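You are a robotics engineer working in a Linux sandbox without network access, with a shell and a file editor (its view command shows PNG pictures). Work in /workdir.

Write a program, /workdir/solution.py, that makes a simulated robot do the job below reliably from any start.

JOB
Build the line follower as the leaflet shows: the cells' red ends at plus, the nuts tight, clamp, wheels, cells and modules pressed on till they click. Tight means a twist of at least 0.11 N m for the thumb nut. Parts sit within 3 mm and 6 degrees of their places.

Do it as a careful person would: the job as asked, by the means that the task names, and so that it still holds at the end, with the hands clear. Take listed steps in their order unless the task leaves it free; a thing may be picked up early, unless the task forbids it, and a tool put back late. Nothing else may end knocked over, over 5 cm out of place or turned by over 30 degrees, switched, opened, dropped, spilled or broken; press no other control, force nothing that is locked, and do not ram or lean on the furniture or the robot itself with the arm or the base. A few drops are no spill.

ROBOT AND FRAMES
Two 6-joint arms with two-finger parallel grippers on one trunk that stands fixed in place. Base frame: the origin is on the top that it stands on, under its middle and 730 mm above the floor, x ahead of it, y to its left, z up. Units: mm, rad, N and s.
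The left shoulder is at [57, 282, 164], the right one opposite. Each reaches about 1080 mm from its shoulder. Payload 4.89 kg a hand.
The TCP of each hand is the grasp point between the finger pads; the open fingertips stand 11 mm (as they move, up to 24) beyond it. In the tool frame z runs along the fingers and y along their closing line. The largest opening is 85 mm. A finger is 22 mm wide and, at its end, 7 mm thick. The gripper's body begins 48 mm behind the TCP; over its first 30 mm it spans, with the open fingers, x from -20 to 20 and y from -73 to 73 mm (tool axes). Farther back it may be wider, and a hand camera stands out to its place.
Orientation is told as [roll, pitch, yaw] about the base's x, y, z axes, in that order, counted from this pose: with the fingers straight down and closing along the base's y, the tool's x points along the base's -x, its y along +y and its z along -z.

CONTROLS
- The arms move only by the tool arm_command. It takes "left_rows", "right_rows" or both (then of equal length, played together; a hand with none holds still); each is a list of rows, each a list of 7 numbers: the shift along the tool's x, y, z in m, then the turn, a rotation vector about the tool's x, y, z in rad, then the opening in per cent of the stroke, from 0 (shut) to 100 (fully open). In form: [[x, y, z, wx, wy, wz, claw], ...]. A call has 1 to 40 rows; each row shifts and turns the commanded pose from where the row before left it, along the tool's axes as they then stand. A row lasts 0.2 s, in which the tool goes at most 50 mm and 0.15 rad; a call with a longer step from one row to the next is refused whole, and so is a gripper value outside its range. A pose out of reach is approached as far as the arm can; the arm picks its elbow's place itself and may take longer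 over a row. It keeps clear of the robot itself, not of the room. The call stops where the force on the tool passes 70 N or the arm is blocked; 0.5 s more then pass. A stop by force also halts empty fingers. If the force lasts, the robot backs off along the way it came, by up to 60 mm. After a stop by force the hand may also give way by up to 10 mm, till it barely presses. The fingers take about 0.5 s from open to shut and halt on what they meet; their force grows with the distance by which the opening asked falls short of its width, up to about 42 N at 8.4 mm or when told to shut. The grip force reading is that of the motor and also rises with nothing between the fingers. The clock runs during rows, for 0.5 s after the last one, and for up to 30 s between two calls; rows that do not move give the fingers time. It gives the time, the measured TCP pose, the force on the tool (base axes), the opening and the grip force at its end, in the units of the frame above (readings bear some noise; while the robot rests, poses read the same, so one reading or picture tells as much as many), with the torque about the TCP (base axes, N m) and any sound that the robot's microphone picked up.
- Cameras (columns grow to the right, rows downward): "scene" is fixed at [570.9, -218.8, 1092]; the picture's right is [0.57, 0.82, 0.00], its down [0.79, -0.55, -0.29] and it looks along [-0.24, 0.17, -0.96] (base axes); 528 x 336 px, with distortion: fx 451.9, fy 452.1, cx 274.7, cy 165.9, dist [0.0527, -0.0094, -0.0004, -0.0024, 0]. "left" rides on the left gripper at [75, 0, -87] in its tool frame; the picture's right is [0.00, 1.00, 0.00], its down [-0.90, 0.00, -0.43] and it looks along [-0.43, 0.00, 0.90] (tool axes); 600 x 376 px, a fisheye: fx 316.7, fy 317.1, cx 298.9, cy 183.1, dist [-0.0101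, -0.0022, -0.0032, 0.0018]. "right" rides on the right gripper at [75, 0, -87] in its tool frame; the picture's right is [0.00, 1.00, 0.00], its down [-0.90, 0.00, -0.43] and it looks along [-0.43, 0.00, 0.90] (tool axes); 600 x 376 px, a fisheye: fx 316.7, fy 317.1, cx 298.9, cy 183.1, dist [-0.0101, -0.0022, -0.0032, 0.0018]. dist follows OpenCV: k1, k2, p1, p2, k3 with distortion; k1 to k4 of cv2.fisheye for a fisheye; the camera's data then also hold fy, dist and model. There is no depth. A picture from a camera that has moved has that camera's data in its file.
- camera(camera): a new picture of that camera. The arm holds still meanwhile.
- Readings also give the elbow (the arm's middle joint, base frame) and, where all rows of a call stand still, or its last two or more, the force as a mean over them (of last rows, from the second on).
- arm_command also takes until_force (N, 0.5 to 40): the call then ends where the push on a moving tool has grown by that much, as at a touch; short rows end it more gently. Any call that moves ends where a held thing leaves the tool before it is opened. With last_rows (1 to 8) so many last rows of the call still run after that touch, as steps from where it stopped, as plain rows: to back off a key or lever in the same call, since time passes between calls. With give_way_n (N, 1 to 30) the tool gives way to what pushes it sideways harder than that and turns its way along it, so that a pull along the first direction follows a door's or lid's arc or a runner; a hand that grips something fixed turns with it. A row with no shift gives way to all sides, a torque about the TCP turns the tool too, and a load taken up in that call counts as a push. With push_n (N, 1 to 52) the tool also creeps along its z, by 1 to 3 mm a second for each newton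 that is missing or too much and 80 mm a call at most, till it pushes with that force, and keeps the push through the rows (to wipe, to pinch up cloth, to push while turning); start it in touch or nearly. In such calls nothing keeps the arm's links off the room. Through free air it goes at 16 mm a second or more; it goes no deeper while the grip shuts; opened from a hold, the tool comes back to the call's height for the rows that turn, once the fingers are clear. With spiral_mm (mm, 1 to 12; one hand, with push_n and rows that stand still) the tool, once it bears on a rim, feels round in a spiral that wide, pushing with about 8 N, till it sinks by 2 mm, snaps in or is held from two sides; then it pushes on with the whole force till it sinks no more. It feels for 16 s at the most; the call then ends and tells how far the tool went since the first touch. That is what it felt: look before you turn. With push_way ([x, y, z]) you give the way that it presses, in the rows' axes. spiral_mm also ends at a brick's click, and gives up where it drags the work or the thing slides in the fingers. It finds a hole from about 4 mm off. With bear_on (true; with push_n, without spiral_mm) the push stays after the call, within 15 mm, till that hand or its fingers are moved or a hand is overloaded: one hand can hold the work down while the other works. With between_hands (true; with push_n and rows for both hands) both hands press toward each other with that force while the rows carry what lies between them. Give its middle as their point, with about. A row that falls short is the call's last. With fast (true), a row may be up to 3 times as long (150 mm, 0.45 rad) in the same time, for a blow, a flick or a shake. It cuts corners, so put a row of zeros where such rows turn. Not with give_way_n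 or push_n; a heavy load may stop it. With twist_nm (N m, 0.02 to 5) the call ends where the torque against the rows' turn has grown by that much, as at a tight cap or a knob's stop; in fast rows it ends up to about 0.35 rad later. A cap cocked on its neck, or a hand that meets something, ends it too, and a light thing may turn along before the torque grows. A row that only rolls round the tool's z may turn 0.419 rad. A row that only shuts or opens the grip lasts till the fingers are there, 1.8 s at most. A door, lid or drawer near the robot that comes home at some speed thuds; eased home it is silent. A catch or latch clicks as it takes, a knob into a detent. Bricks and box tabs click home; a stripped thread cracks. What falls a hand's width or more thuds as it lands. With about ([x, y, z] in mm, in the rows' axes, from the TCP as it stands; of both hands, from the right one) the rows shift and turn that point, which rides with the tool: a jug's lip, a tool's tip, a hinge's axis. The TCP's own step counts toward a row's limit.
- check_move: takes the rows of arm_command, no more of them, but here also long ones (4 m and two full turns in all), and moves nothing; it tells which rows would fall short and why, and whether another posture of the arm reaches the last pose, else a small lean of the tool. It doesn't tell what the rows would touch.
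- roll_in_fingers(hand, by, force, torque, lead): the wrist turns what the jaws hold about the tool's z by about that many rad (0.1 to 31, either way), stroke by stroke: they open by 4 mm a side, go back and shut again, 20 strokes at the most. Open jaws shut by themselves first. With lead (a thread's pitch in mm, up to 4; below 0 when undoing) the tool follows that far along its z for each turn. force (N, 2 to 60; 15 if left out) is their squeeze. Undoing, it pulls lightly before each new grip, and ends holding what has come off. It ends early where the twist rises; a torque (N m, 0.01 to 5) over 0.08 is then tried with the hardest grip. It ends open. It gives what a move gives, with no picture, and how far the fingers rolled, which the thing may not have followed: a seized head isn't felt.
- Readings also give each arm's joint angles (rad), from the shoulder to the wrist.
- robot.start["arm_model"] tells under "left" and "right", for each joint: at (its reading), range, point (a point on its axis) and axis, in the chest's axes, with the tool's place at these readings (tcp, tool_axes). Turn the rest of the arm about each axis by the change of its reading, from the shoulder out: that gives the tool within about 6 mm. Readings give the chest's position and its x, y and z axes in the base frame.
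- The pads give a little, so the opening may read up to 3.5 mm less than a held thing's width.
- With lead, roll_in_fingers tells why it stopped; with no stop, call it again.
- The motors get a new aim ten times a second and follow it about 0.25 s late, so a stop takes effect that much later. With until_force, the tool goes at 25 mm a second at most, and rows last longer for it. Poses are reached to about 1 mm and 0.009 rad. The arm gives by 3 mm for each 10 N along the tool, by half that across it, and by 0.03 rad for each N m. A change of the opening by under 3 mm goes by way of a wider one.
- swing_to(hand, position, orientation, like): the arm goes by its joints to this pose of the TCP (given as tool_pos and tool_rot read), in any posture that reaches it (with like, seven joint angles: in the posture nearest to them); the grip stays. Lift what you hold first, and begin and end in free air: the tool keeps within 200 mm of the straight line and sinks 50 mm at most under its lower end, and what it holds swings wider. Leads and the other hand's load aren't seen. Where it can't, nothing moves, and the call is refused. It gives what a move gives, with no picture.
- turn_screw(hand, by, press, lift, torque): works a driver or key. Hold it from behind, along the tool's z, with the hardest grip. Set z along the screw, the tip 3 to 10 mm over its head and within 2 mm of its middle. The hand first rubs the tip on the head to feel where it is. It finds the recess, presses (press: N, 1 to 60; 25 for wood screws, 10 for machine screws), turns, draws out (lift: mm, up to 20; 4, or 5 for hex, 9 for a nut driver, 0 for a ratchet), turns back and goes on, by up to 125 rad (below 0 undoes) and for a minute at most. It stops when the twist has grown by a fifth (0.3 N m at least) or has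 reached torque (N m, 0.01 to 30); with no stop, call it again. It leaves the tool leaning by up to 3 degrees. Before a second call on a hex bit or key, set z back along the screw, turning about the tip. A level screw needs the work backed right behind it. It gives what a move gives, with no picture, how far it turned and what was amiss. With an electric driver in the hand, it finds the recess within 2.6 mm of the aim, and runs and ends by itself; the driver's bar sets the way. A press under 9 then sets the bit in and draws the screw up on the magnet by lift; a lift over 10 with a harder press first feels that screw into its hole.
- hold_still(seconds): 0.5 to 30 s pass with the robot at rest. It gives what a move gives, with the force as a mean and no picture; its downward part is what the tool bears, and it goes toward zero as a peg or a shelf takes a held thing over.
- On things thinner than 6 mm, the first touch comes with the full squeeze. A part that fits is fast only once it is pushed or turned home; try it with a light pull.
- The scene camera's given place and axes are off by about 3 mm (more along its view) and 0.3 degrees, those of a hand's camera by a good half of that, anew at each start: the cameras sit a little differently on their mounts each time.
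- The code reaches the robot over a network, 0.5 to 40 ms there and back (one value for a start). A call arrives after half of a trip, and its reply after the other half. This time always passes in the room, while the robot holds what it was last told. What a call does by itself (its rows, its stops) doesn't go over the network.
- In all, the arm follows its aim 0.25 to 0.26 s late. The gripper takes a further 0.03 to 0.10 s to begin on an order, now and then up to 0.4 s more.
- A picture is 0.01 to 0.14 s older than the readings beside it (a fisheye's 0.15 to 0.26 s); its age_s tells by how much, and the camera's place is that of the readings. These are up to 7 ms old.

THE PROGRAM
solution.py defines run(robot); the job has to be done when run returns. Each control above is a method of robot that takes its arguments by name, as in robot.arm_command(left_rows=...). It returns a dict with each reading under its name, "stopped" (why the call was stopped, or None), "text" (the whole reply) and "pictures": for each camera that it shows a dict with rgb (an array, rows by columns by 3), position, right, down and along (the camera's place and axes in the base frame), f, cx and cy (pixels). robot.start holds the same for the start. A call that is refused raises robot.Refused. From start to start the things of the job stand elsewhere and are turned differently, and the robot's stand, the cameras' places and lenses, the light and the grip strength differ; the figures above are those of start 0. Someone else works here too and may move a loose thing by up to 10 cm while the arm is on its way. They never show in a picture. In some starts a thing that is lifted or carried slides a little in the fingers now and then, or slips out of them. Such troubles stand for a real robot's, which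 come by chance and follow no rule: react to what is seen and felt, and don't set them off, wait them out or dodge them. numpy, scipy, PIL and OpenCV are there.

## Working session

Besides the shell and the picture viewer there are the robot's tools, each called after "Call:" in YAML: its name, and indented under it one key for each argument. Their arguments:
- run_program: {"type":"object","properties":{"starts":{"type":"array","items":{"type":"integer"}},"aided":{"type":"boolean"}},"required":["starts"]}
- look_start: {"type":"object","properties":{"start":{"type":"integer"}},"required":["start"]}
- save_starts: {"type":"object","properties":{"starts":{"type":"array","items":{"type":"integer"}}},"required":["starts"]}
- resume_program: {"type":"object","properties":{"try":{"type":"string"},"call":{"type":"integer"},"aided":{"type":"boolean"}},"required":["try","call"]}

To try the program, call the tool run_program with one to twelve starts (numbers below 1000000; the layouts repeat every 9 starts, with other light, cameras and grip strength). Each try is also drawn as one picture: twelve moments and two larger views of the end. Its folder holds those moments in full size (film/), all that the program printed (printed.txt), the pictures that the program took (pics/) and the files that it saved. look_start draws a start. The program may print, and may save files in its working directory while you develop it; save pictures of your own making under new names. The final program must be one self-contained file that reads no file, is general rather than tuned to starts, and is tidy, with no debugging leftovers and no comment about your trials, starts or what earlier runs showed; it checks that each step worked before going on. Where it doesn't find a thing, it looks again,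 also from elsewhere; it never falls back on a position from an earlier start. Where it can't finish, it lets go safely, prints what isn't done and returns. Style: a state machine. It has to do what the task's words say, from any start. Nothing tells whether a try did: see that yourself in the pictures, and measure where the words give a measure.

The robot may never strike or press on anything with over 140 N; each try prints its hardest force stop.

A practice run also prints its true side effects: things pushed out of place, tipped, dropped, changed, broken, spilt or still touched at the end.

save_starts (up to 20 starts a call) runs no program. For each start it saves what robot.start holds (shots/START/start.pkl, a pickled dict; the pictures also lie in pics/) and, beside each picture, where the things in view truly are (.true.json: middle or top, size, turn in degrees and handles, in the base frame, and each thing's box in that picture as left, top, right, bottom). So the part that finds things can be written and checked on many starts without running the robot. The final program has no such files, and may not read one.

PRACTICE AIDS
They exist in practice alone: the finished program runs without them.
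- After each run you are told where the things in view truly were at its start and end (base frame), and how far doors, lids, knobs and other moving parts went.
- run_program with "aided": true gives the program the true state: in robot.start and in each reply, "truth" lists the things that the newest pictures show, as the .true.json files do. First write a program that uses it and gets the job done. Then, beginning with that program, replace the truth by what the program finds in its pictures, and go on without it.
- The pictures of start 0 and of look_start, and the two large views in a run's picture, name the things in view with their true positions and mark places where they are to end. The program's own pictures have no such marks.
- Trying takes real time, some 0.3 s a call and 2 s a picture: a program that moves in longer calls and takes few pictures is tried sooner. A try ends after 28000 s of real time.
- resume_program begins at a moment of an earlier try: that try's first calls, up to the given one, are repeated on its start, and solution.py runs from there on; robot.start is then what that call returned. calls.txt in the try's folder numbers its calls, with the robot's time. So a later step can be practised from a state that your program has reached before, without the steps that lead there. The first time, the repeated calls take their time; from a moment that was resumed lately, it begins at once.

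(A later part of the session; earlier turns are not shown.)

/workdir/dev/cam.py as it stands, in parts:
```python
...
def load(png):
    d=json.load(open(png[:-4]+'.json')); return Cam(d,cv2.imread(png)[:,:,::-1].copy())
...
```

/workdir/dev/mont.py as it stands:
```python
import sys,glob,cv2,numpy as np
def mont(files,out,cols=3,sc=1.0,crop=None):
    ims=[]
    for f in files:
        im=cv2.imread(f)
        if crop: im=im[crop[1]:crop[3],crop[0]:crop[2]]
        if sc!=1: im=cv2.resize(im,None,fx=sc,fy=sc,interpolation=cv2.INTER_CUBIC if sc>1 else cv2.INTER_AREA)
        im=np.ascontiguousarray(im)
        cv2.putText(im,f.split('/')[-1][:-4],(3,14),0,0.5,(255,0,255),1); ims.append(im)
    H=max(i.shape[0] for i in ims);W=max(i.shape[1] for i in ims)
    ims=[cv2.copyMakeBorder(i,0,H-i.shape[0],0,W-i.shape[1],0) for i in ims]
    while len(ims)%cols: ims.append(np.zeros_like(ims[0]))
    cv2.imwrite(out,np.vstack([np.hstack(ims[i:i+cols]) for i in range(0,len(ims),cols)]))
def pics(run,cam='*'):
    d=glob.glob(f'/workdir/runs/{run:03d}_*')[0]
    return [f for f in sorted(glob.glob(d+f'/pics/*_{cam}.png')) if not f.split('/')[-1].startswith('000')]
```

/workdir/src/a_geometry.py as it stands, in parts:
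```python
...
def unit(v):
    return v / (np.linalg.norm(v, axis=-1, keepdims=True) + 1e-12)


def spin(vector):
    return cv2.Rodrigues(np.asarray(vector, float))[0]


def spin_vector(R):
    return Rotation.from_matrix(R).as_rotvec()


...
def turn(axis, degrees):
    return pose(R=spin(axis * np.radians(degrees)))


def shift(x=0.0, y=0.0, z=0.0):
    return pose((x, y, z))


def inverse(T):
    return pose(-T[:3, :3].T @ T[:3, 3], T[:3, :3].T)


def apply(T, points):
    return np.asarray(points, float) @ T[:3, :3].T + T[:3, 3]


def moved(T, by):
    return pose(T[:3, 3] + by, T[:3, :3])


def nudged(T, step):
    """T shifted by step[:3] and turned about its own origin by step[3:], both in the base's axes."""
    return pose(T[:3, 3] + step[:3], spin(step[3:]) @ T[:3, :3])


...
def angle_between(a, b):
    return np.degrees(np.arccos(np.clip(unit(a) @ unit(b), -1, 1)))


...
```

View /workdir/start0/pics/000_scene.png

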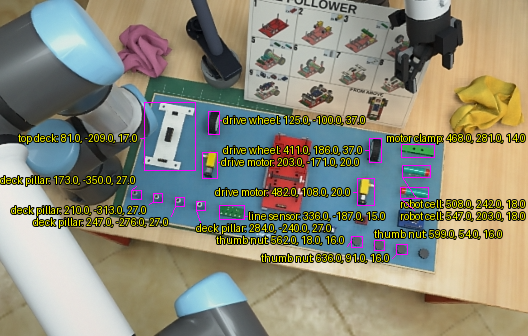

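```bash
cd /workdir; export OMP_NUM_THREADS=1; python -c "
import sys; sys.path.insert(0,'dev')
from mont import *
P=pics(7); print(len(P))
mont(P[0:36:3],'v/a.png',3)
P=pics(6); mont(P[0:16:3],'v/b.png',3)
"; ls shots/0 shots/0/*; python - <<'E'
import pickle,json
d=pickle.load(open('/workdir/shots/0/start.pkl','rb'))
print(d.keys()); print(d['arm_model'])
import glob
f=glob.glob('/workdir/shots/0/**/*scene*.true.json',recursive=True)[0]
print(open(f).read()[:1500])
E
ls runs/009_start0; cat runs/009_start0/printed.txt | head -30
```

```text
44
shots/0/start.pkl

shots/0:
pics
start.pkl

shots/0/pics:
000_left.json
000_left.png
000_left.true.json
000_right.json
000_right.png
000_right.true.json
000_scene.json
000_scene.png
000_scene.true.json
dict_keys(['stopped', 'text', 't', 'left_tool_pos', 'left_tool_rot', 'left_force', 'left_torque', 'left_gripper_width', 'left_grip_force', 'left_joint angles', 'left_elbow', 'right_tool_pos', 'right_tool_rot', 'right_force', 'right_torque', 'right_gripper_width', 'right_grip_force', 'right_joint angles', 'right_elbow', 'chest position', 'chest axes', 'pictures', 'arm_model'])
{'left': {'at': [0.01902, -0.673, 0.0, 2.39721, 2.22442, 1.58005, 0.01676], 'range': [[-2.96706, 2.96706], [-1.65806, 1.95477], [0.0, 0.0], [0.03491, 2.86234], [-1.15192, 4.76475], [-2.96706, 2.96706], [-3.05433, 3.05433]], 'point': [[60.0, 420.0, 0.0], [57.4, 282.0, 0.0], [57.4, 282.0, 0.0], [-205.0, 418.1, 332.4], [182.3, 410.7, 272.4], [179.9, 283.7, 272.4], [315.6, 282.0, 232.7]], 'axis': [[0.0, 0.0, -1.0], [0.0191, 0.9998, 0.0], [0.0, 0.0, 0.0], [0.0191, 0.9998, 0.0], [-0.0191, -0.9998, 0.0], [0.8774, -0.0167, 0.4795], [-0.4796, 0.0, 0.8775]], 'slides': [False, False, False, False, False, False, False], 'tcp': [383.7, 282.0, 108.0], 'tool_axes': [[-0.8775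, 0.0, -0.4796], [0.0, 1.0, 0.0], [0.4796, 0.0, -0.8775]]}, 'right': {'at': [0.00663, 0.25464, 0.0, 1.47184, 1.72631, 1.57062, 0.00663], 'range': [[-2.96706, 2.96706], [-1.65806, 1.95477], [0.0, 0.0], [0.03491, 2.86234], [-1.15192, 4.76475], [-2.96706, 2.96706], [-3.05433, 3.05433]], 'point': [[60.0, -420.0, 0.0], [59.1, -282.0, 0.0], [59.1, -282.0, 0.0], [167.0, -412.3, 411.3], [554.2, -409.7, 350.5], [553.4, -282.7, 350.5], [653.4, -282.0, 250.5]], 'axis': [[0.0, 0.0, 1.0], [-0.0067, 1.0, 0.0], [0.0, 0.0, 0.0], [-0.0067, 1.0, 0.0], [0.0067, -1.0, 0.0], [-1.0, -0.0067, 0.0002], [-0.0002, 0.0002, -1.0]], 'slides': [False, False, False, False, False, False, False], 'tcp': [653.3, -282.0, 108.5], 'tool_axes': [[-1.0, -0.0002, 0.0002], [-0.0002, 1.0, 0.0002], [-0.0002, 0.0002, -1.0]]}}
{"time_s": 0.0, "things": [{"name": "drive motor", "centre": [203.0, -171.0, 20.0], "size": [61.0, 22.0, 34.0], "yaw": 135.0, "tilt": 90, "foot_top_z": [9.0, 31.0], "box": [202, 152, 217, 178]}, {"name": "drive motor", "centre": [482.0, 108.0, 20.0], "size": [61.0, 22.0, 34.0], "yaw": 135.0, "tilt": 90, "foot_top_z": [9.0, 31.0], "box": [357, 178, 374, 205]}, {"name": "top deck", "centre": [81.0, -209.0, 17.0], "size": [90.0, 168.0, 15.0], "yaw": 45.0, "tilt": 0, "foot_top_z": [9.0, 24.0], "box": [144, 102, 195, 170]}, {"name": "deck pillar", "centre": [173.0, -350.0, 27.0], "size": [14.0, 14.0, 36.0], "yaw": 45.0, "tilt": 0, "foot_top_z": [9.0, 45.0], "box": [131, 190, 141, 199]}, {"name": "deck pillar", "centre": [210.0, -313.0, 27.0], "size": [14.0, 14.0, 36.0], "yaw": 45.0, "tilt": 0, "foot_top_z": [9.0, 45.0], "box": [153, 193, 162, 202]}, {"name": "deck pillar", "centre": [247.0, -276.0, 27.0], "size": [14.0, 14.0, 36.0], "yaw": 45.0, "tilt": 0, "foot_top_z": [9.0, 45.0], "box": [175, 197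, 184, 206]}, {"name": "deck pillar", "centre": [284.0, -240.0, 27.0], "size": [14.0, 14.0, 36.0], "yaw": 45.0, "tilt": 0, "foot_top_z": [9.0, 45.0], "box": [196, 201, 205, 210]}, {"name": "motor clamp", "centre": [468.0, 281.0, 14.0], "size": [80.0, 18.0, 10.0], "yaw": 45.0, "tilt": 0, "foot_top_z": [9.0, 19.0], "box": [401, 144, 434, 157]}, {"name": "drive wheel", "centre": [125.0, -100.0, 37.0], "size": [56.0, 56.0, 18.0], "yaw": 135.0, "tilt": 87, "foot_top_z": [8.0, 66.0], "box": [
calls.txt
film
film.png
log.txt
pics
printed.txt
solution.py
```

View /workdir/v/a.png

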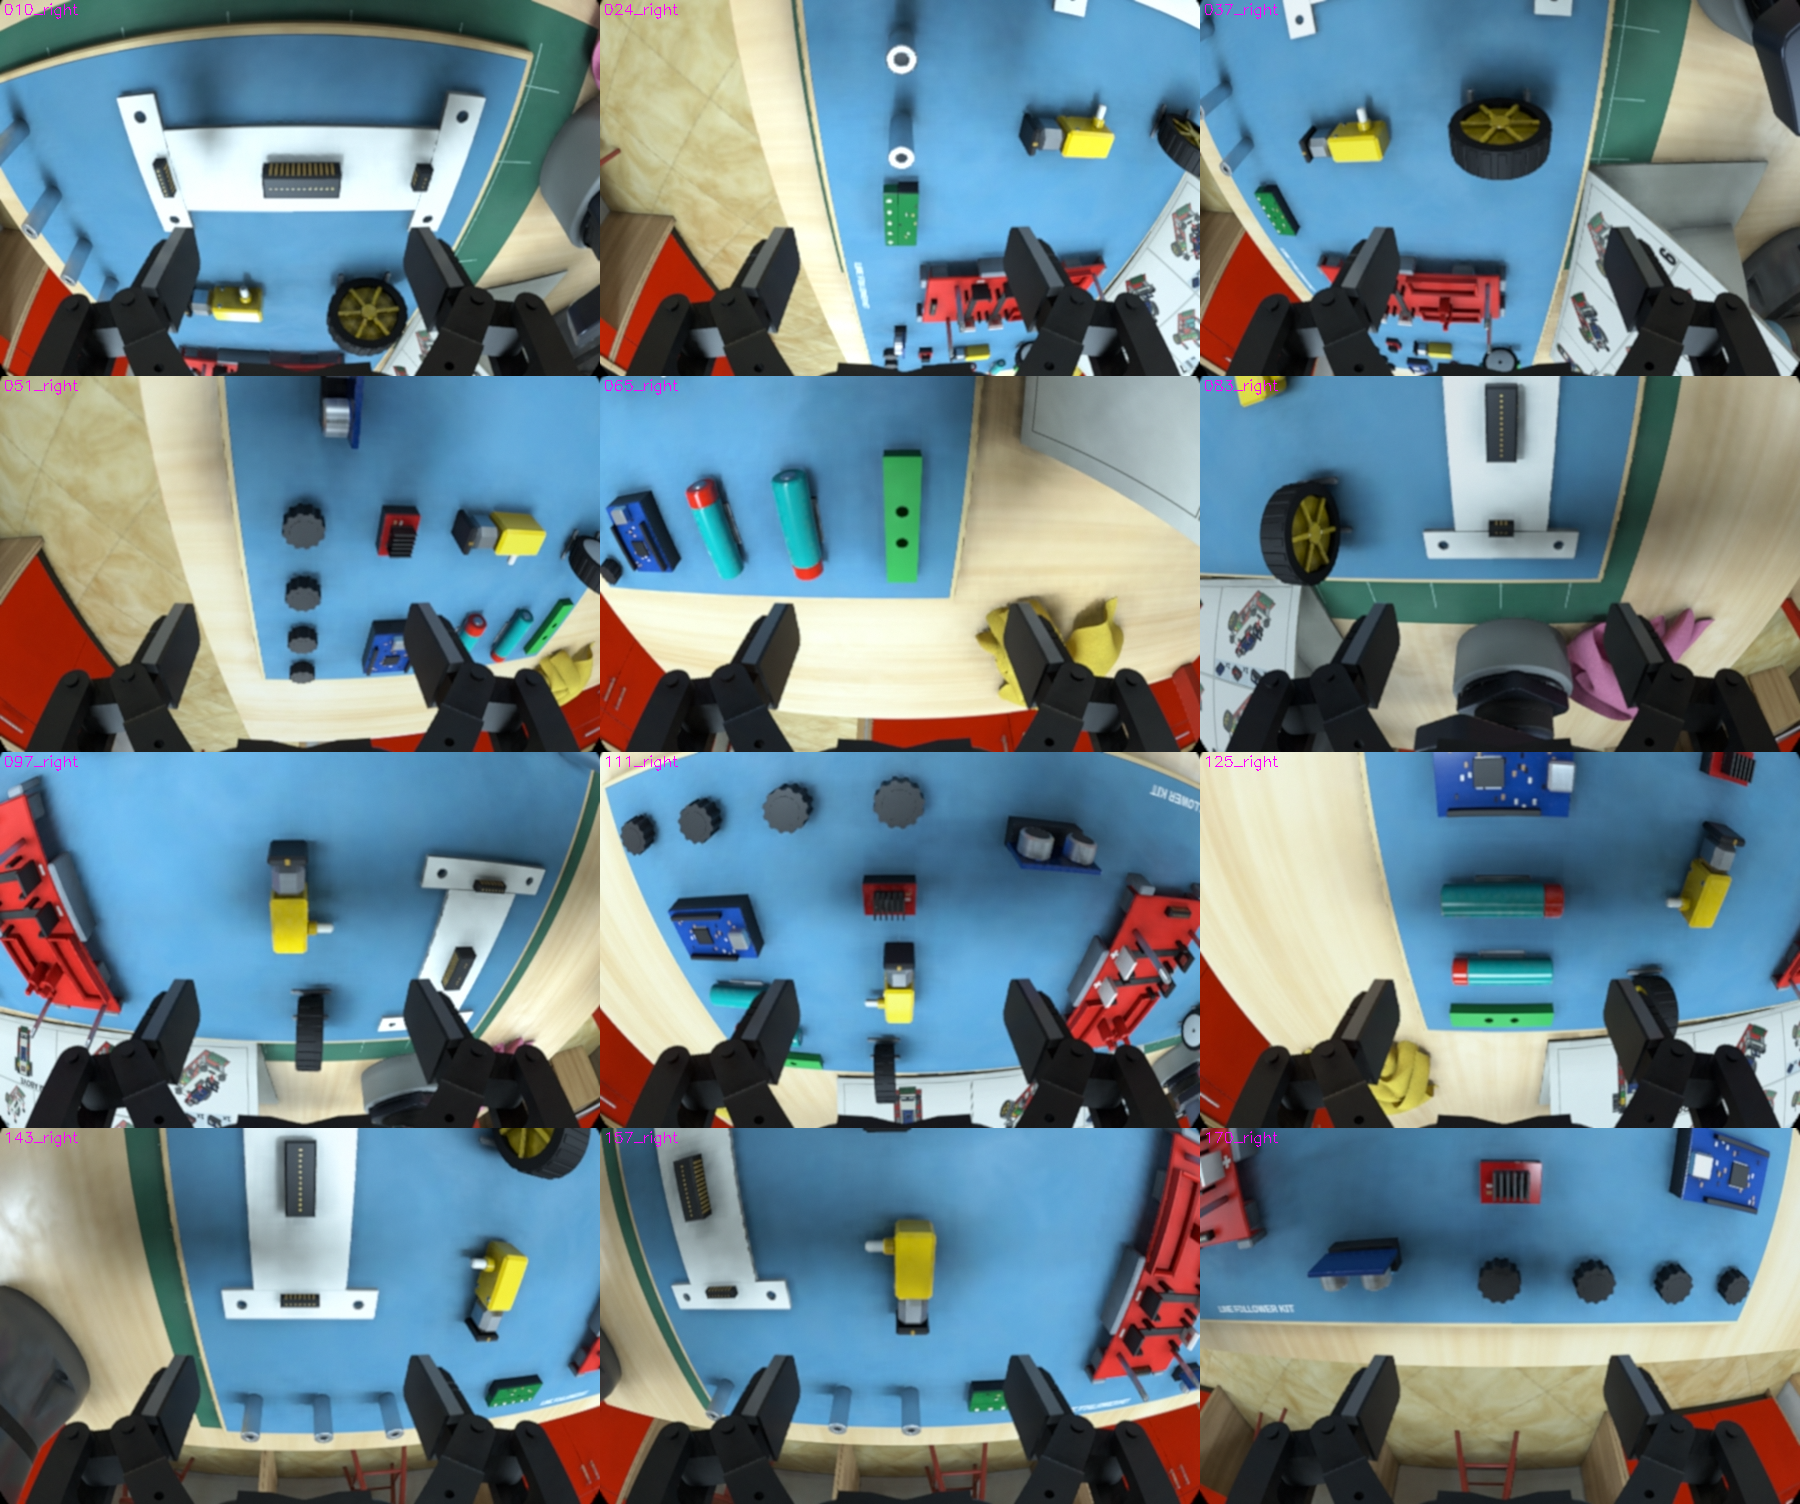

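View /workdir/v/b.png

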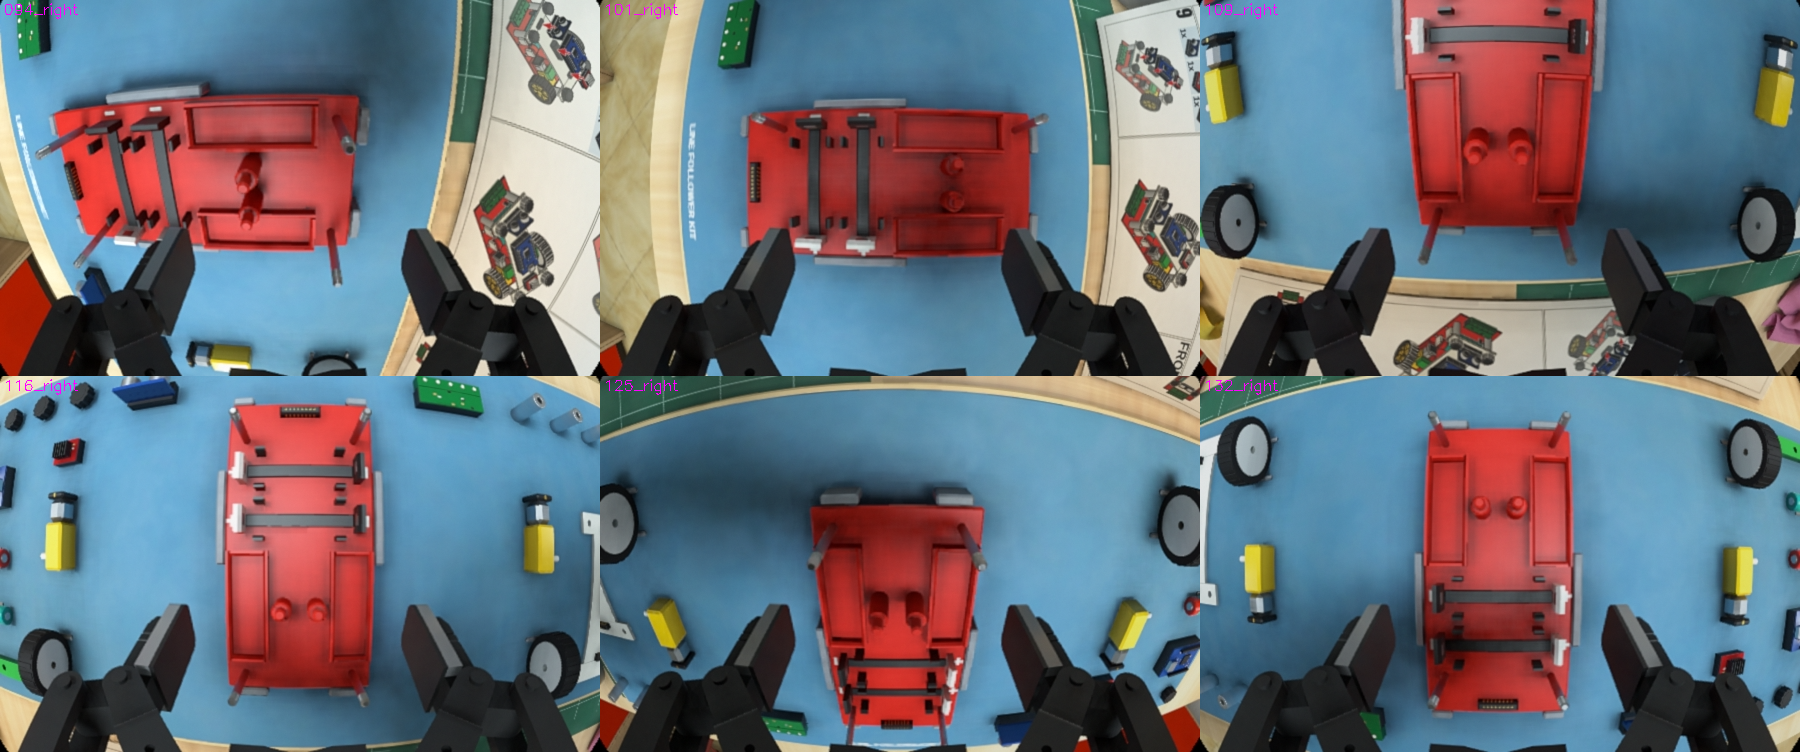

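```bash
cd /workdir; export OMP_NUM_THREADS=1; cat > src/b_camera.py <<'E'


# ------------------------------------------------------------------------------------------------
# Cameras
# ------------------------------------------------------------------------------------------------

class View:
    """A picture with its lens and the camera's pose (x right, y down, z along)."""

    def __init__(self, data, opening=None):
        u, _, vt = np.linalg.svd(np.array([data["right"], data["down"], data["along"]], float).T)
        self.given = self.pose = pose(data["position"], u @ vt)
        self.focal = np.array([data["f"], data.get("fy", data["f"])])
        self.centre = np.array([data["cx"], data["cy"]])
        self.dist, self.fisheye = np.array(data["dist"], float), data["model"] == "fisheye"
        self.rgb, self.opening = np.asarray(data["rgb"], np.float32), opening
        self.size = np.array(self.rgb.shape[1::-1])

    @property
    def eye(self):
        return self.pose[:3, 3]

    def _stretch(self, s):
        k = self.dist
        return 1 + s * (k[0] + s * (k[1] + s * (k[2] + s * k[3] if self.fisheye else k[4])))

    def _skew(self, q):
        p1, p2 = self.dist[2:4]
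        x, y = q[..., 0], q[..., 1]
        return np.stack([2 * p1 * x * y + p2 * (3 * x * x + y * y), p1 * (x * x + 3 * y * y) + 2 * p2 * x * y], -1)

    def pixels(self, local):
        """Where points, given in the camera's own axes, show in the picture."""
        q, depth = local[..., :2], local[..., 2:]
        if self.fisheye:
            angle = np.arctan2(np.linalg.norm(q, axis=-1, keepdims=True), depth)
            return unit(q) * angle * self._stretch(angle ** 2) * self.focal + self.centre
        q = np.clip(q / np.maximum(depth, 1e-3), -2, 2)
        return (q * self._stretch((q * q).sum(-1, keepdims=True)) + self._skew(q)) * self.focal + self.centre

    def project(self, points):
        return self.pixels((points - self.eye) @ self.pose[:3, :3])

    def rays(self, pixels):
        q = seen = (pixels - self.centre) / self.focal
        for _ in range(3):
            q = (seen if self.fisheye else seen - self._skew(q)) / self._stretch((q * q).sum(-1, keepdims=True))
        angle = np.linalg.norm(q, axis=-1, keepdims=True)
        local = (unit(q) * np.sin(angle), np.cos(angle)) if self.fisheye else (q, np.ones_like(angle))
        return unit(np.concatenate(local, -1)) @ self.pose[:3, :3].T

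    def on_level(self, pixels, z):
        rays = self.rays(pixels)
        return self.eye + rays * (z - self.eye[2]) / np.minimum(rays[..., 2:], -1e-3)

    def shows(self, pixels, border=4):
        return ((pixels > border) & (pixels < self.size - 1 - border)).all(-1)

    def sample(self, pixels, image=None):
        grid = np.atleast_2d(pixels).reshape(len(pixels), -1, 2).astype(np.float32)
        image = self.rgb if image is None else image
        found = cv2.remap(image, grid, None, cv2.INTER_CUBIC, borderMode=cv2.BORDER_REPLICATE)
        return found.reshape(pixels.shape[:-1] + image.shape[2:])
E
cat > src/c_arm.py <<'E'


# ------------------------------------------------------------------------------------------------
# The arm
# ------------------------------------------------------------------------------------------------

DOWN = np.diag([-1.0, 1.0, -1.0])
STROKE = 85.0
JOINTS = [0, 1, 3, 4, 5, 6]


class Trouble(Exception):
    """A step did not work out."""


def upright(yaw, lean=np.zeros(3)):
    """The tool's axes: fingers down, turned by yaw, then leant by a level rotation vector."""
    return spin(lean) @ spin(Z * yaw) @ DOWN


def yaw_and_lean(R):
    lean = unit(np.cross(-Z, R[:, 2])) * np.radians(angle_between(-Z, R[:, 2]))
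    level = spin(-lean) @ R @ DOWN
    return np.arctan2(level[1, 0], level[0, 0]), lean


def wrap(angle):
    return (angle + np.pi) % (2 * np.pi) - np.pi


class Chain:
    """The kinematics of one arm."""

    def __init__(self, start, side):
        model, chest = start["arm_model"][side], pose(start["chest position"], np.array(start["chest axes"]).T)
        self.at, self.range = np.array(model["at"])[JOINTS], np.array(model["range"])[JOINTS]
        self.point = apply(chest, model["point"])[JOINTS]
        self.axis = unit(np.array(model["axis"])[JOINTS] @ chest[:3, :3].T)
        self.tool = chest @ pose(model["tcp"], Rotation.from_matrix(np.array(model["tool_axes"]).T).as_matrix())

    def forward(self, q):
        """The tool's pose, and a point and the axis of each joint."""
        T, points, axes = np.eye(4), [], []
        for point, axis, angle in zip(self.point, self.axis, q - self.at):
            points.append(apply(T, point)), axes.append(T[:3, :3] @ axis)
            R = spin(axis * angle)
            T = T @ pose(point - R @ point, R)
        return T @ self.tool, np.array(points), np.array(axes)

    def solve(self, target, q):
        """The joint angles near q that give this pose, or None."""
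        weight = np.repeat([1 / 300, 1], 3)
        for _ in range(40):
            T, points, axes = self.forward(q)
            error = gap(T, target) * weight
            if np.linalg.norm(error) < 1e-3:
                q = np.r_[q[:5], wrap(q[5])]
                return q if ((q > self.range[:, 0] + 0.06) & (q < self.range[:, 1] - 0.06)).all() else None
            J = np.c_[np.cross(axes, T[:3, 3] - points), axes].T * weight[:, None]
            step = np.linalg.solve(J.T @ J + 1e-4 * np.eye(6), J.T @ error)
            q = q + step / max(1, np.abs(step).max() / 0.5)
        return None


class Arm:
    def __init__(self, robot, side):
        self.robot, self.side, self.reply = robot, side, robot.start
        self.chain = Chain(robot.start, side)
        self.aim, self.opening = self.pose, min(self.width, STROKE)

    def reading(self, name):
        return np.array(self.reply[f"{self.side}_{name}"], float)

    @property
    def pose(self):
        return pose(self.reading("tool_pos"), Rotation.from_euler("xyz", self.reading("tool_rot")).as_matrix() @ DOWN)

    @property
    def joints(self):
        return self.reading("joint angles")[JOINTS]

    @property
    def width(self):
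        return float(self.reading("gripper_width"))

    @property
    def force(self):
        return self.reading("force")

    def row(self, A, B):
        step = inverse(A) @ B
        claw = float(np.clip(100 * self.opening / STROKE, 0, 100))
        return [*(step[:3, 3] / 1000).tolist(), *spin_vector(step[:3, :3]).tolist(), claw]

    def line(self, A, B, step=45.0):
        """Poses from A to B, a row apart."""
        whole = gap(A, B)
        n = int(np.ceil(max(np.linalg.norm(whole[:3]) / step, np.linalg.norm(whole[3:]) / 0.14, 1)))
        return [nudged(A, whole * (i + 1) / n) for i in range(n)]

    def move(self, *way, opening=None, step=45.0, rest=0, **options):
        """Goes through these poses and rests for some rows; tells whether the call ran to its end."""
        self.opening = self.opening if opening is None else opening
        poses = [self.aim]
        for target in way:
            poses += self.line(poses[-1], target, step)
        poses += [poses[-1]] * rest
        rows = [self.row(A, B) for A, B in zip(poses, poses[1:])]
        for i in range(0, len(rows), 40):
            self.reply = self.robot.arm_command(**{f"{self.side}_rows": rows[i:i + 40]}, **options)
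            if self.reply["stopped"]:
                break
        miss = gap(self.pose, poses[-1])
        strayed = (np.linalg.norm(miss[:3]) > 4 or np.linalg.norm(miss[3:]) > 0.04) and np.linalg.norm(self.force) < 4
        lost = self.reply["stopped"] or strayed or "push_n" in options or "give_way_n" in options
        self.aim = self.pose if lost else poses[-1]
        return not (self.reply["stopped"] or strayed)

    def settle(self, target, tolerance=0.3, tries=4):
        """Corrects the aim until the measured pose is the target."""
        for _ in range(tries):
            miss = gap(self.pose, target)
            if np.linalg.norm(miss[:3] * [1, 1, 0.5]) < tolerance and np.linalg.norm(miss[3:]) < tolerance / 60:
                break
            self.move(nudged(self.aim, miss * 0.8), rest=2)

    def reaches(self, *way):
        poses = [self.aim, *way]
        rows = [self.row(A, B) for A, B in zip(poses, poses[1:])]
        return "every row is in reach" in self.robot.check_move(**{f"{self.side}_rows": rows})["text"]

    def sweep(self, A, qa, B, qb):
        """Poses from A to B that turn the hand the way round which its last joint allows."""
        (yaw_a, lean_a), (yaw_b, lean_b) = yaw_and_lean(A[:3, :3]), yaw_and_lean(B[:3, :3])
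        by_joints = (qb[0] - qa[0]) * self.chain.axis[0, 2] - (qb[5] - qa[5])
        swing = by_joints + wrap(yaw_b - yaw_a - by_joints)
        n = int(max(abs(swing) / 0.55, np.linalg.norm(lean_b - lean_a) / 0.55, 0)) + 1
        return [pose(A[:3, 3] + s * (B - A)[:3, 3], upright(yaw_a + s * swing, lean_a + s * (lean_b - lean_a)))
                for s in (np.arange(n) + 1) / n]
E
cat > dev/build.py <<'E'
import glob,sys
def text(upto='zz'):
    return ''.join(open(f).read() for f in sorted(glob.glob('/workdir/src/*.py')) if f.split('/')[-1]<=upto)
if __name__=='__main__':
    open('/workdir/dev/lib.py','w').write(text())
E
python dev/build.py; cat > dev/t1.py <<'E'
from lib import *
import pickle,time
np.set_printoptions(precision=2,suppress=True,linewidth=160)
M=turn(Z,45)
for s in (0,2):
    st=pickle.load(open(f'/workdir/shots/{s}/start.pkl','rb'))
    ch=Chain(st,'left'); q=np.array(st['left_joint angles'])[JOINTS]
    for dq in ([0,0,0,0,0,0],[0,0,0,.45,0,0],[0,0,0,.45,1.3,0],[0,0,0,.45,-1.3,0],[0,0,0,0,-1.5,0],[0,0,0,0,1.5,0]):
        T,P,A=ch.forward(q+dq); Tm=inverse(M)@T
        print(dq,'tcp',Tm[:3,3],'z',Tm[:3,2],'cam',apply(Tm,[75,0,-87]),'pts',apply(inverse(M),P[2:]).round().tolist())
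    ch=Chain(st,'right'); q=np.array(st['right_joint angles'])[JOINTS]
    t=time.time()
    for p in [(220,-252,60),(10,-260,40),(-91,-205,40),(666,-385,30),(630,-132,30),(530,-132,30),(31,-370,50)]:
        print(p,ch.solve(pose(apply(M,p),upright(np.radians(45))),q))
    print(time.time()-t)
E
cd dev; python t1.py
```

```text
[0, 0, 0, 0, 0, 0] tcp [470.61 -71.52 271.77] z [ 0.34 -0.34 -0.88] cam [394.57   4.5  312.17] pts [[151.0, 441.0, 496.0], [419.0, 162.0, 436.0], [328.0, 74.0, 436.0], [422.0, -23.0, 396.0]]
[0, 0, 0, 0.45, 0, 0] tcp [ 506.15 -108.44  376.78] z [ 0.57 -0.58 -0.58] cam [425.34 -27.47 366.4 ] pts [[151.0, 441.0, 496.0], [419.0, 162.0, 436.0], [328.0, 74.0, 436.0], [425.0, -26.0, 459.0]]
[0, 0, 0, 0.45, 1.3, 0] tcp [571.82 157.26 481.12] z [ 0.84  0.52 -0.15] cam [468.78 142.65 432.51] pts [[151.0, 441.0, 496.0], [419.0, 162.0, 436.0], [328.0, 74.0, 436.0], [452.0, 84.0, 503.0]]
[0, 0, 0, 0.45, -1.3, 0] tcp [ 238.22 -168.61  478.7 ] z [-0.54 -0.83 -0.16] cam [253.7  -64.63 432.4 ] pts [[151.0, 441.0, 496.0], [419.0, 162.0, 436.0], [328.0, 74.0, 436.0], [314.0, -51.0, 502.0]]
[0, 0, 0, 0, -1.5, 0] tcp [ 221.24 -163.42  467.23] z [-0.69 -0.72 -0.07] cam [235.26 -53.1  438.49] pts [[151.0, 441.0, 496.0], [419.0, 162.0, 436.0], [328.0, 74.0, 436.0], [320.0, -61.0, 477.0]]
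[0, 0, 0, 0, 1.5, 0] tcp [567.59 172.88 471.03] z [ 0.74  0.67 -0.05] cam [457.97 161.44 438.68] pts [[151.0, 441.0, 496.0], [419.0, 162.0, 436.0], [328.0, 74.0, 436.0], [463.0, 78.0, 479.0]]
(220, -252, 60) [ 0.69  0.21  2.15  2.36  1.57 -0.1 ]
(10, -260, 40) [ 0.57 -0.3   2.69  2.4   1.57 -0.22]
(-91, -205, 40) None
(666, -385, 30) None
(630, -132, 30) [0.87 1.28 0.33 1.61 1.57 0.08]
(530, -132, 30) [0.88 0.92 1.04 1.96 1.57 0.09]
(31, -370, 50) [ 0.19 -0.29  2.65  2.36  1.57 -0.59]
0.03706049919128418
[0, 0, 0, 0, 0, 0] tcp [ 406.82 -121.3   271.42] z [ 0.24 -0.41 -0.88] cam [337.05 -40.08 313.01] pts [[217.0, 448.0, 522.0], [412.0, 119.0, 436.0], [303.0, 54.0, 436.0], [372.0, -63.0, 396.0]]
[0, 0, 0, 0.45, 0, 0] tcp [ 433.01 -165.46  376.4 ] z [ 0.41 -0.7  -0.58] cam [359.37 -77.71 367.98] pts [[217.0, 448.0, 522.0], [412.0, 119.0, 436.0], [303.0, 54.0, 436.0], [374.0, -66.0, 459.0]]
[0, 0, 0, 0.45, 1.3, 0] tcp [559.99  77.47 479.68] z [ 0.94  0.3  -0.16] cam [459.8   72.33 423.73] pts [[217.0, 448.0, 522.0], [412.0, 119.0, 436.0], [303.0, 54.0, 436.0], [427.0, 34.0, 502.0]]
[0, 0, 0, 0.45, -1.3, 0] tcp [ 158.9  -160.54  479.59] z [-0.72 -0.68 -0.16] cam [188.07 -55.13 444.49] pts [[217.0, 448.0, 522.0], [412.0, 119.0, 436.0], [303.0, 54.0, 436.0], [261.0, -64.0, 502.0]]
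[0, 0, 0, 0, -1.5, 0] tcp [ 144.22 -151.91  468.81] z [-0.84 -0.54 -0.06] cam [179.16 -43.28 455.69] pts [[217.0, 448.0, 522.0], [412.0, 119.0, 436.0], [303.0, 54.0, 436.0], [264.0, -76.0, 478.0]]
[0, 0, 0, 0, 1.5, 0] tcp [559.46  94.43 468.94] z [ 0.88  0.48 -0.06] cam [454.17  99.28 423.28] pts [[217.0, 448.0, 522.0], [412.0, 119.0, 436.0], [303.0, 54.0, 436.0], [435.0, 26.0, 478.0]]
(220, -252, 60) [ 0.69  0.21  2.15  2.36  1.57 -0.1 ]
(10, -260, 40) [ 0.57 -0.3   2.69  2.4   1.57 -0.22]
(-91, -205, 40) None
(666, -385, 30) None
(630, -132, 30) [0.87 1.28 0.33 1.61 1.57 0.08]
(530, -132, 30) [0.88 0.92 1.04 1.96 1.57 0.09]
(31, -370, 50) [ 0.19 -0.29  2.65  2.36  1.57 -0.59]
0.038584232330322266
```

```bash
cd /workdir; export OMP_NUM_THREADS=1; cat > dev/phys.py <<'E'
from lib import *
np.set_printoptions(precision=2,suppress=True,linewidth=170)
M=turn(Z,45)
CH=M@shift(219.1,-252.44,28.39)@turn(Z,-0.05)
F=open('log.txt','w')
def log(*a): print(*a,file=F,flush=True)
def tip(w): return np.sqrt(57.5**2-(w/2-5.7)**2)-33
def ori(xdir,pitch=0,roll=0): return turn(Z,xdir+180)@pose(R=DOWN)@turn(Y,-pitch)@turn(X,roll)
def G(fr,p,xdir,w,pitch=0,roll=0):
    """tool pose whose finger tips (at width w) stand at p in frame fr"""
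    return fr@pose(p)@ori(xdir,pitch,roll)@shift(z=-tip(w))
def up(T,d): return moved(T,Z*d)
KEYS=('left','right','chest','t:')
class H(Arm):
    n=0
    def say(s,tag,ref=None):
        T=inverse(CH)@s.pose; extra=[l for l in s.reply['text'].split('\n') if l and not l.startswith(KEYS)]
        g='' if ref is None else gap(inverse(CH)@ref,T)*[1,1,1,1000,1000,1000]
        log(tag,'t',s.reply['t'],'p',T[:3,3] if ref is None else g,'F',CH[:3,:3].T@s.force,'M',CH[:3,:3].T@s.reading('torque'),'w',s.width,s.reading('grip_force'),s.reply['stopped'],extra)
    def solve(s,T):
        q=s.joints.copy(); y0,_=yaw_and_lean(s.pose[:3,:3]); y1,_=yaw_and_lean(T[:3,:3])
        q[5]-=wrap(y1-y0)
        return s.chain.solve(T,q)
    def travel(s,T,z=150,**kw):
        A=s.aim; A=up(A,max(0,z-A[2,3])); B=up(T,max(0,z-T[2,3]))
        qb=s.solve(B)
        if qb is None: log('NO IK',(inverse(M)@B)[:3,3]); way=[B]
        else: way=s.sweep(A,s.joints,B,qb)
        ok=s.move(A,*way,T,**kw)
        if not ok: s.say('TRAVEL FAILED',T)
        return ok
    def pic(s):
        s.move(rest=3); s.reply=s.robot.camera(camera=s.side); return s.reply
    def pick(s,T,w,lift=40,pic=False,margin=12):
        s.travel(up(T,45),opening=min(w+margin,85),rest=1); s.move(up(T,10),rest=1); s.settle(up(T,10))
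        s.move(up(s.aim,-10),step=10,rest=1,until_force=8); s.settle(T); s.say('at grasp',T)
        s.move(opening=0,rest=1); s.say('shut',T); held=s.pose
        s.move(up(s.aim,lift),step=20,rest=2); s.say('lifted',T)
        if pic: s.pic()
        return held
    def above(s,T,d,pic=True):
        s.travel(up(T,d+15)); s.move(up(T,d),rest=1); s.settle(up(T,d)); s.say('above',T)
        if pic: s.pic()
    def release(s,w,T=None,lift=50):
        s.move(opening=w,rest=1); s.say('open',T); s.move(up(s.aim,lift),step=25,rest=1); s.say('clear',T)
def park(robot):
    l=H(robot,'left'); q=l.joints; way=[l.aim@inverse(l.chain.forward(q)[0])@l.chain.forward(q+np.array([0,0,0,.45,1.3,0])*k)[0] for k in np.arange(1,11)/10]
    l.move(*way,rest=1); l.say('parked'); log(l.joints-q)
E
cat > solution.py <<'E'
import sys; sys.path.insert(0,'/workdir/dev')
from phys import *
def run(robot):
    park(robot)
    a=H(robot,'right')
    for s,u,off in ((-1,29.3,(0,0)),(1,409.1,(1.0,1.0))):
        g=G(M,(u,-264.4-18,9+8),90,18.7)
        held=a.pick(g,18.7,pic=True)
        T=G(CH,(s*31.5+off[0],38.8-18+off[1],8),90,18.7)
        a.above(T,10)
        for i in range(7):
            a.move(up(a.aim,-2),rest=2,until_force=6); a.say('down',T)
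            if a.reply['stopped']: break
        a.pic()
        if s==1:
            a.move(rest=2,push_n=10,spiral_mm=3); a.say('spiral',T); a.pic()
        a.release(24,T); a.pic()
    g=G(M,(529.2,-132.2,9+1.5),0,18)
    a.pick(g,18,pic=True)
    T=G(CH,(0,38.3,22+1.5),0,18)
    a.above(T,14)
    for i in range(9):
        a.move(up(a.aim,-2),rest=2,until_force=6); a.say('down',T)
        if a.reply['stopped']: break
    a.pic()
    for f in (10,20,30,40):
        a.move(rest=4,push_n=f); a.say('push %d'%f,T)
    a.release(30,T); a.pic()
E
```

```text
(no output)
```

Call:
run_program:
  starts: [0]
  aided: true

```text
start 0: the program crashed; ended at 21 s after 16 calls; force stops 0; side effects: lf motor0 is still touched; picture: runs/010_start0/film.png
truly, at the start (base frame, mm): drive motor middle [203.0, -171.0, 20.0], turned 135.0 degrees; drive motor middle [482.0, 108.0, 20.0], turned 135.0 degrees; top deck middle [81.0, -209.0, 17.0], turned 45.0 degrees; deck pillar middle [173.0, -350.0, 27.0], turned 45.0 degrees; deck pillar middle [210.0, -313.0, 27.0], turned 45.0 degrees; deck pillar middle [247.0, -276.0, 27.0], turned 45.0 degrees; deck pillar middle [284.0, -240.0, 27.0], turned 45.0 degrees; motor clamp middle [468.0, 281.0, 14.0], turned 45.0 degrees; drive wheel middle [125.0, -100.0, 37.0], turned 135.0 degrees; drive wheel middle [411.0, 186.0, 37.0], turned 135.0 degrees; robot cell middle [508.0, 242.0, 18.0], turned 45.0 degrees; robot cell middle [547.0, 203.0, 18.0], turned -135.0 degrees; line sensor middle [336.0, -187.0, 15.0], turned 45.0 degrees; thumb nut middle [562.0, 18.0, 16.0], turned 45.0 degrees; thumb nut middle [599.0, 54.0, 16.0], turned 45.0 degrees; thumb nut middle [636.0, 91.0, 16.0], turned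 45.0 degrees
truly, at the end (base frame, mm): drive motor middle [202.0, -171.0, 60.0], turned 134.0 degrees; drive motor middle [482.0, 108.0, 20.0], turned 135.0 degrees; top deck middle [81.0, -209.0, 17.0], turned 45.0 degrees; deck pillar middle [173.0, -350.0, 27.0], turned 45.0 degrees; deck pillar middle [210.0, -313.0, 27.0], turned 45.0 degrees; deck pillar middle [247.0, -276.0, 27.0], turned 45.0 degrees; deck pillar middle [284.0, -240.0, 27.0], turned 45.0 degrees; motor clamp middle [468.0, 281.0, 14.0], turned 45.0 degrees; drive wheel middle [125.0, -100.0, 37.0], turned 135.0 degrees; drive wheel middle [411.0, 186.0, 37.0], turned 135.0 degrees; robot cell middle [508.0, 242.0, 18.0], turned 45.0 degrees; robot cell middle [547.0, 203.0, 18.0], turned -135.0 degrees; line sensor middle [336.0, -187.0, 15.0], turned 45.0 degrees; thumb nut middle [562.0, 18.0, 16.0], turned 45.0 degrees; thumb nut middle [599.0, 54.0, 16.0], turned 45.0 degrees; thumb nut middle [636.0, 91.0, 16.0], turned 45.0 degrees
Traceback (most recent call last):
  File "solution.py", line 10, in run
    a.above(T,10)
    ~~~~~~~^^^^^^
  File "/workdir/dev/phys.py", line 42, in above
    s.travel(up(T,d+15)); s.move(up(T,d),rest=1); s.settle(up(T,d)); s.say('above',T)
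    ~~~~~~~~^^^^^^^^^^^^
  File "/workdir/dev/phys.py", line 26, in travel
    qb=s.solve(B)
  File "/workdir/dev/phys.py", line 21, in solve
    q=s.joints.copy(); y0,_=yaw_and_lean(s.pose[:3,:3]); y1,_=yaw_and_lean(T[:3,:3])
      ^^^^^^^^
  File "/workdir/dev/lib.py", line 297, in joints
    return self.reading("joint angles")[JOINTS]
           ~~~~~~~~~~~~^^^^^^^^^^^^^^^^
  File "/workdir/dev/lib.py", line 289, in reading
    return np.array(self.reply[f"{self.side}_{name}"], float)
                    ~~~~~~~~~~^^^^^^^^^^^^^^^^^^^^^^^
KeyError: 'right_joint angles'
```

```bash
cd /workdir; cat runs/010*/log.txt; tail -3 runs/010*/calls.txt | cut -c1-300
python - <<'E'
import re
s=open('src/c_arm.py').read()
s=s.replace('''        self.robot, self.side, self.reply = robot, side, robot.start
''','''        self.robot, self.side, self.reply = robot, side, dict(robot.start)
''')
s=s.replace('''    def reading(self, name):''','''    def call(self, control, **arguments):
        self.reply.update({"stopped": None, **getattr(self.robot, control)(**arguments)})
        return self.reply

    def reading(self, name):''')
s=s.replace('''            self.reply = self.robot.arm_command(**{f"{self.side}_rows": rows[i:i + 40]}, **options)
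            if self.reply["stopped"]:''','''            if self.call("arm_command", **{f"{self.side}_rows": rows[i:i + 40]}, **options)["stopped"]:''')
open('src/c_arm.py','w').write(s)
E
sed -i 's/s.reply=s.robot.camera(camera=s.side); return s.reply/return s.call("camera",camera=s.side)/' dev/phys.py; python dev/build.py
```

```text
parked t 2.8 p [351.74 409.3  453.61] F [ 0.   -0.42  1.  ] M [ 0.01 -0.01  0.  ] w 85.4 0.0 None []
[ 0.   -0.   -0.    0.43  1.3   0.02]
at grasp t 18.0 p [-0.03  0.26 -0.08  0.    0.    0.4 ] F [-0.42 -0.   -0.3 ] M [-0.    0.03  0.02] w 31.1 0.1 None []
shut t 18.9 p [-0.03  0.26  0.02  0.    0.    0.4 ] F [0.35 0.21 0.1 ] M [-0.04 -0.04  0.  ] w 18.8 41.6 None []
lifted t 20.3 p [ 0.04  0.34 40.12  0.    0.    0.4 ] F [ 0.35 -0.21  0.  ] M [-0.02  0.02  0.01] w 18.8 41.7 None []
14 20.3 s arm_command
15 21.4 s arm_command
16 21.4 s camera
```

Call:
run_program:
  starts: [0]
  aided: true

```text
start 0: the program ran to its end; ended at 128 s after 115 calls; force stops 0; side effects: none; picture: runs/011_start0/film.png
truly, at the start (base frame, mm): drive motor middle [203.0, -171.0, 20.0], turned 135.0 degrees; drive motor middle [482.0, 108.0, 20.0], turned 135.0 degrees; top deck middle [81.0, -209.0, 17.0], turned 45.0 degrees; deck pillar middle [173.0, -350.0, 27.0], turned 45.0 degrees; deck pillar middle [210.0, -313.0, 27.0], turned 45.0 degrees; deck pillar middle [247.0, -276.0, 27.0], turned 45.0 degrees; deck pillar middle [284.0, -240.0, 27.0], turned 45.0 degrees; motor clamp middle [468.0, 281.0, 14.0], turned 45.0 degrees; drive wheel middle [125.0, -100.0, 37.0], turned 135.0 degrees; drive wheel middle [411.0, 186.0, 37.0], turned 135.0 degrees; robot cell middle [508.0, 242.0, 18.0], turned 45.0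 degrees; robot cell middle [547.0, 203.0, 18.0], turned -135.0 degrees; line sensor middle [336.0, -187.0, 15.0], turned 45.0 degrees; thumb nut middle [562.0, 18.0, 16.0], turned 45.0 degrees; thumb nut middle [599.0, 54.0, 16.0], turned 45.0 degrees; thumb nut middle [636.0, 91.0, 16.0], turned 45.0 degrees
truly, at the end (base frame, mm): drive motor middle [280.0, -23.0, 39.0], turned 135.0 degrees; drive motor middle [335.0, 31.0, 39.0], turned 135.0 degrees; top deck middle [81.0, -209.0, 17.0], turned 45.0 degrees; deck pillar middle [173.0, -350.0, 27.0], turned 45.0 degrees; deck pillar middle [210.0, -313.0, 27.0], turned 45.0 degrees; deck pillar middle [247.0, -276.0, 27.0], turned 45.0 degrees; deck pillar middle [284.0, -240.0, 27.0], turned 45.0 degrees; motor clamp middle [468.0, 281.0, 14.0], turned 45.0 degrees; drive wheel middle [125.0, -100.0, 37.0], turned 135.0 degrees; drive wheel middle [411.0, 186.0, 37.0], turned 135.0 degrees; robot cell middle [508.0, 242.0, 18.0], turned 45.0 degrees; robot cell middle [547.0, 203.0, 18.0], turned -135.0 degrees; line sensor middle [336.0, -187.0, 15.0], turned 45.0 degrees; thumb nut middle [562.0, 18.0, 16.0], turned 45.0 degrees; thumb nut middle [599.0, 54.0, 16.0], turned 45.0 degrees; thumb nut middle [636.0, 91.0, 16.0], turned 45.0 degrees
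```

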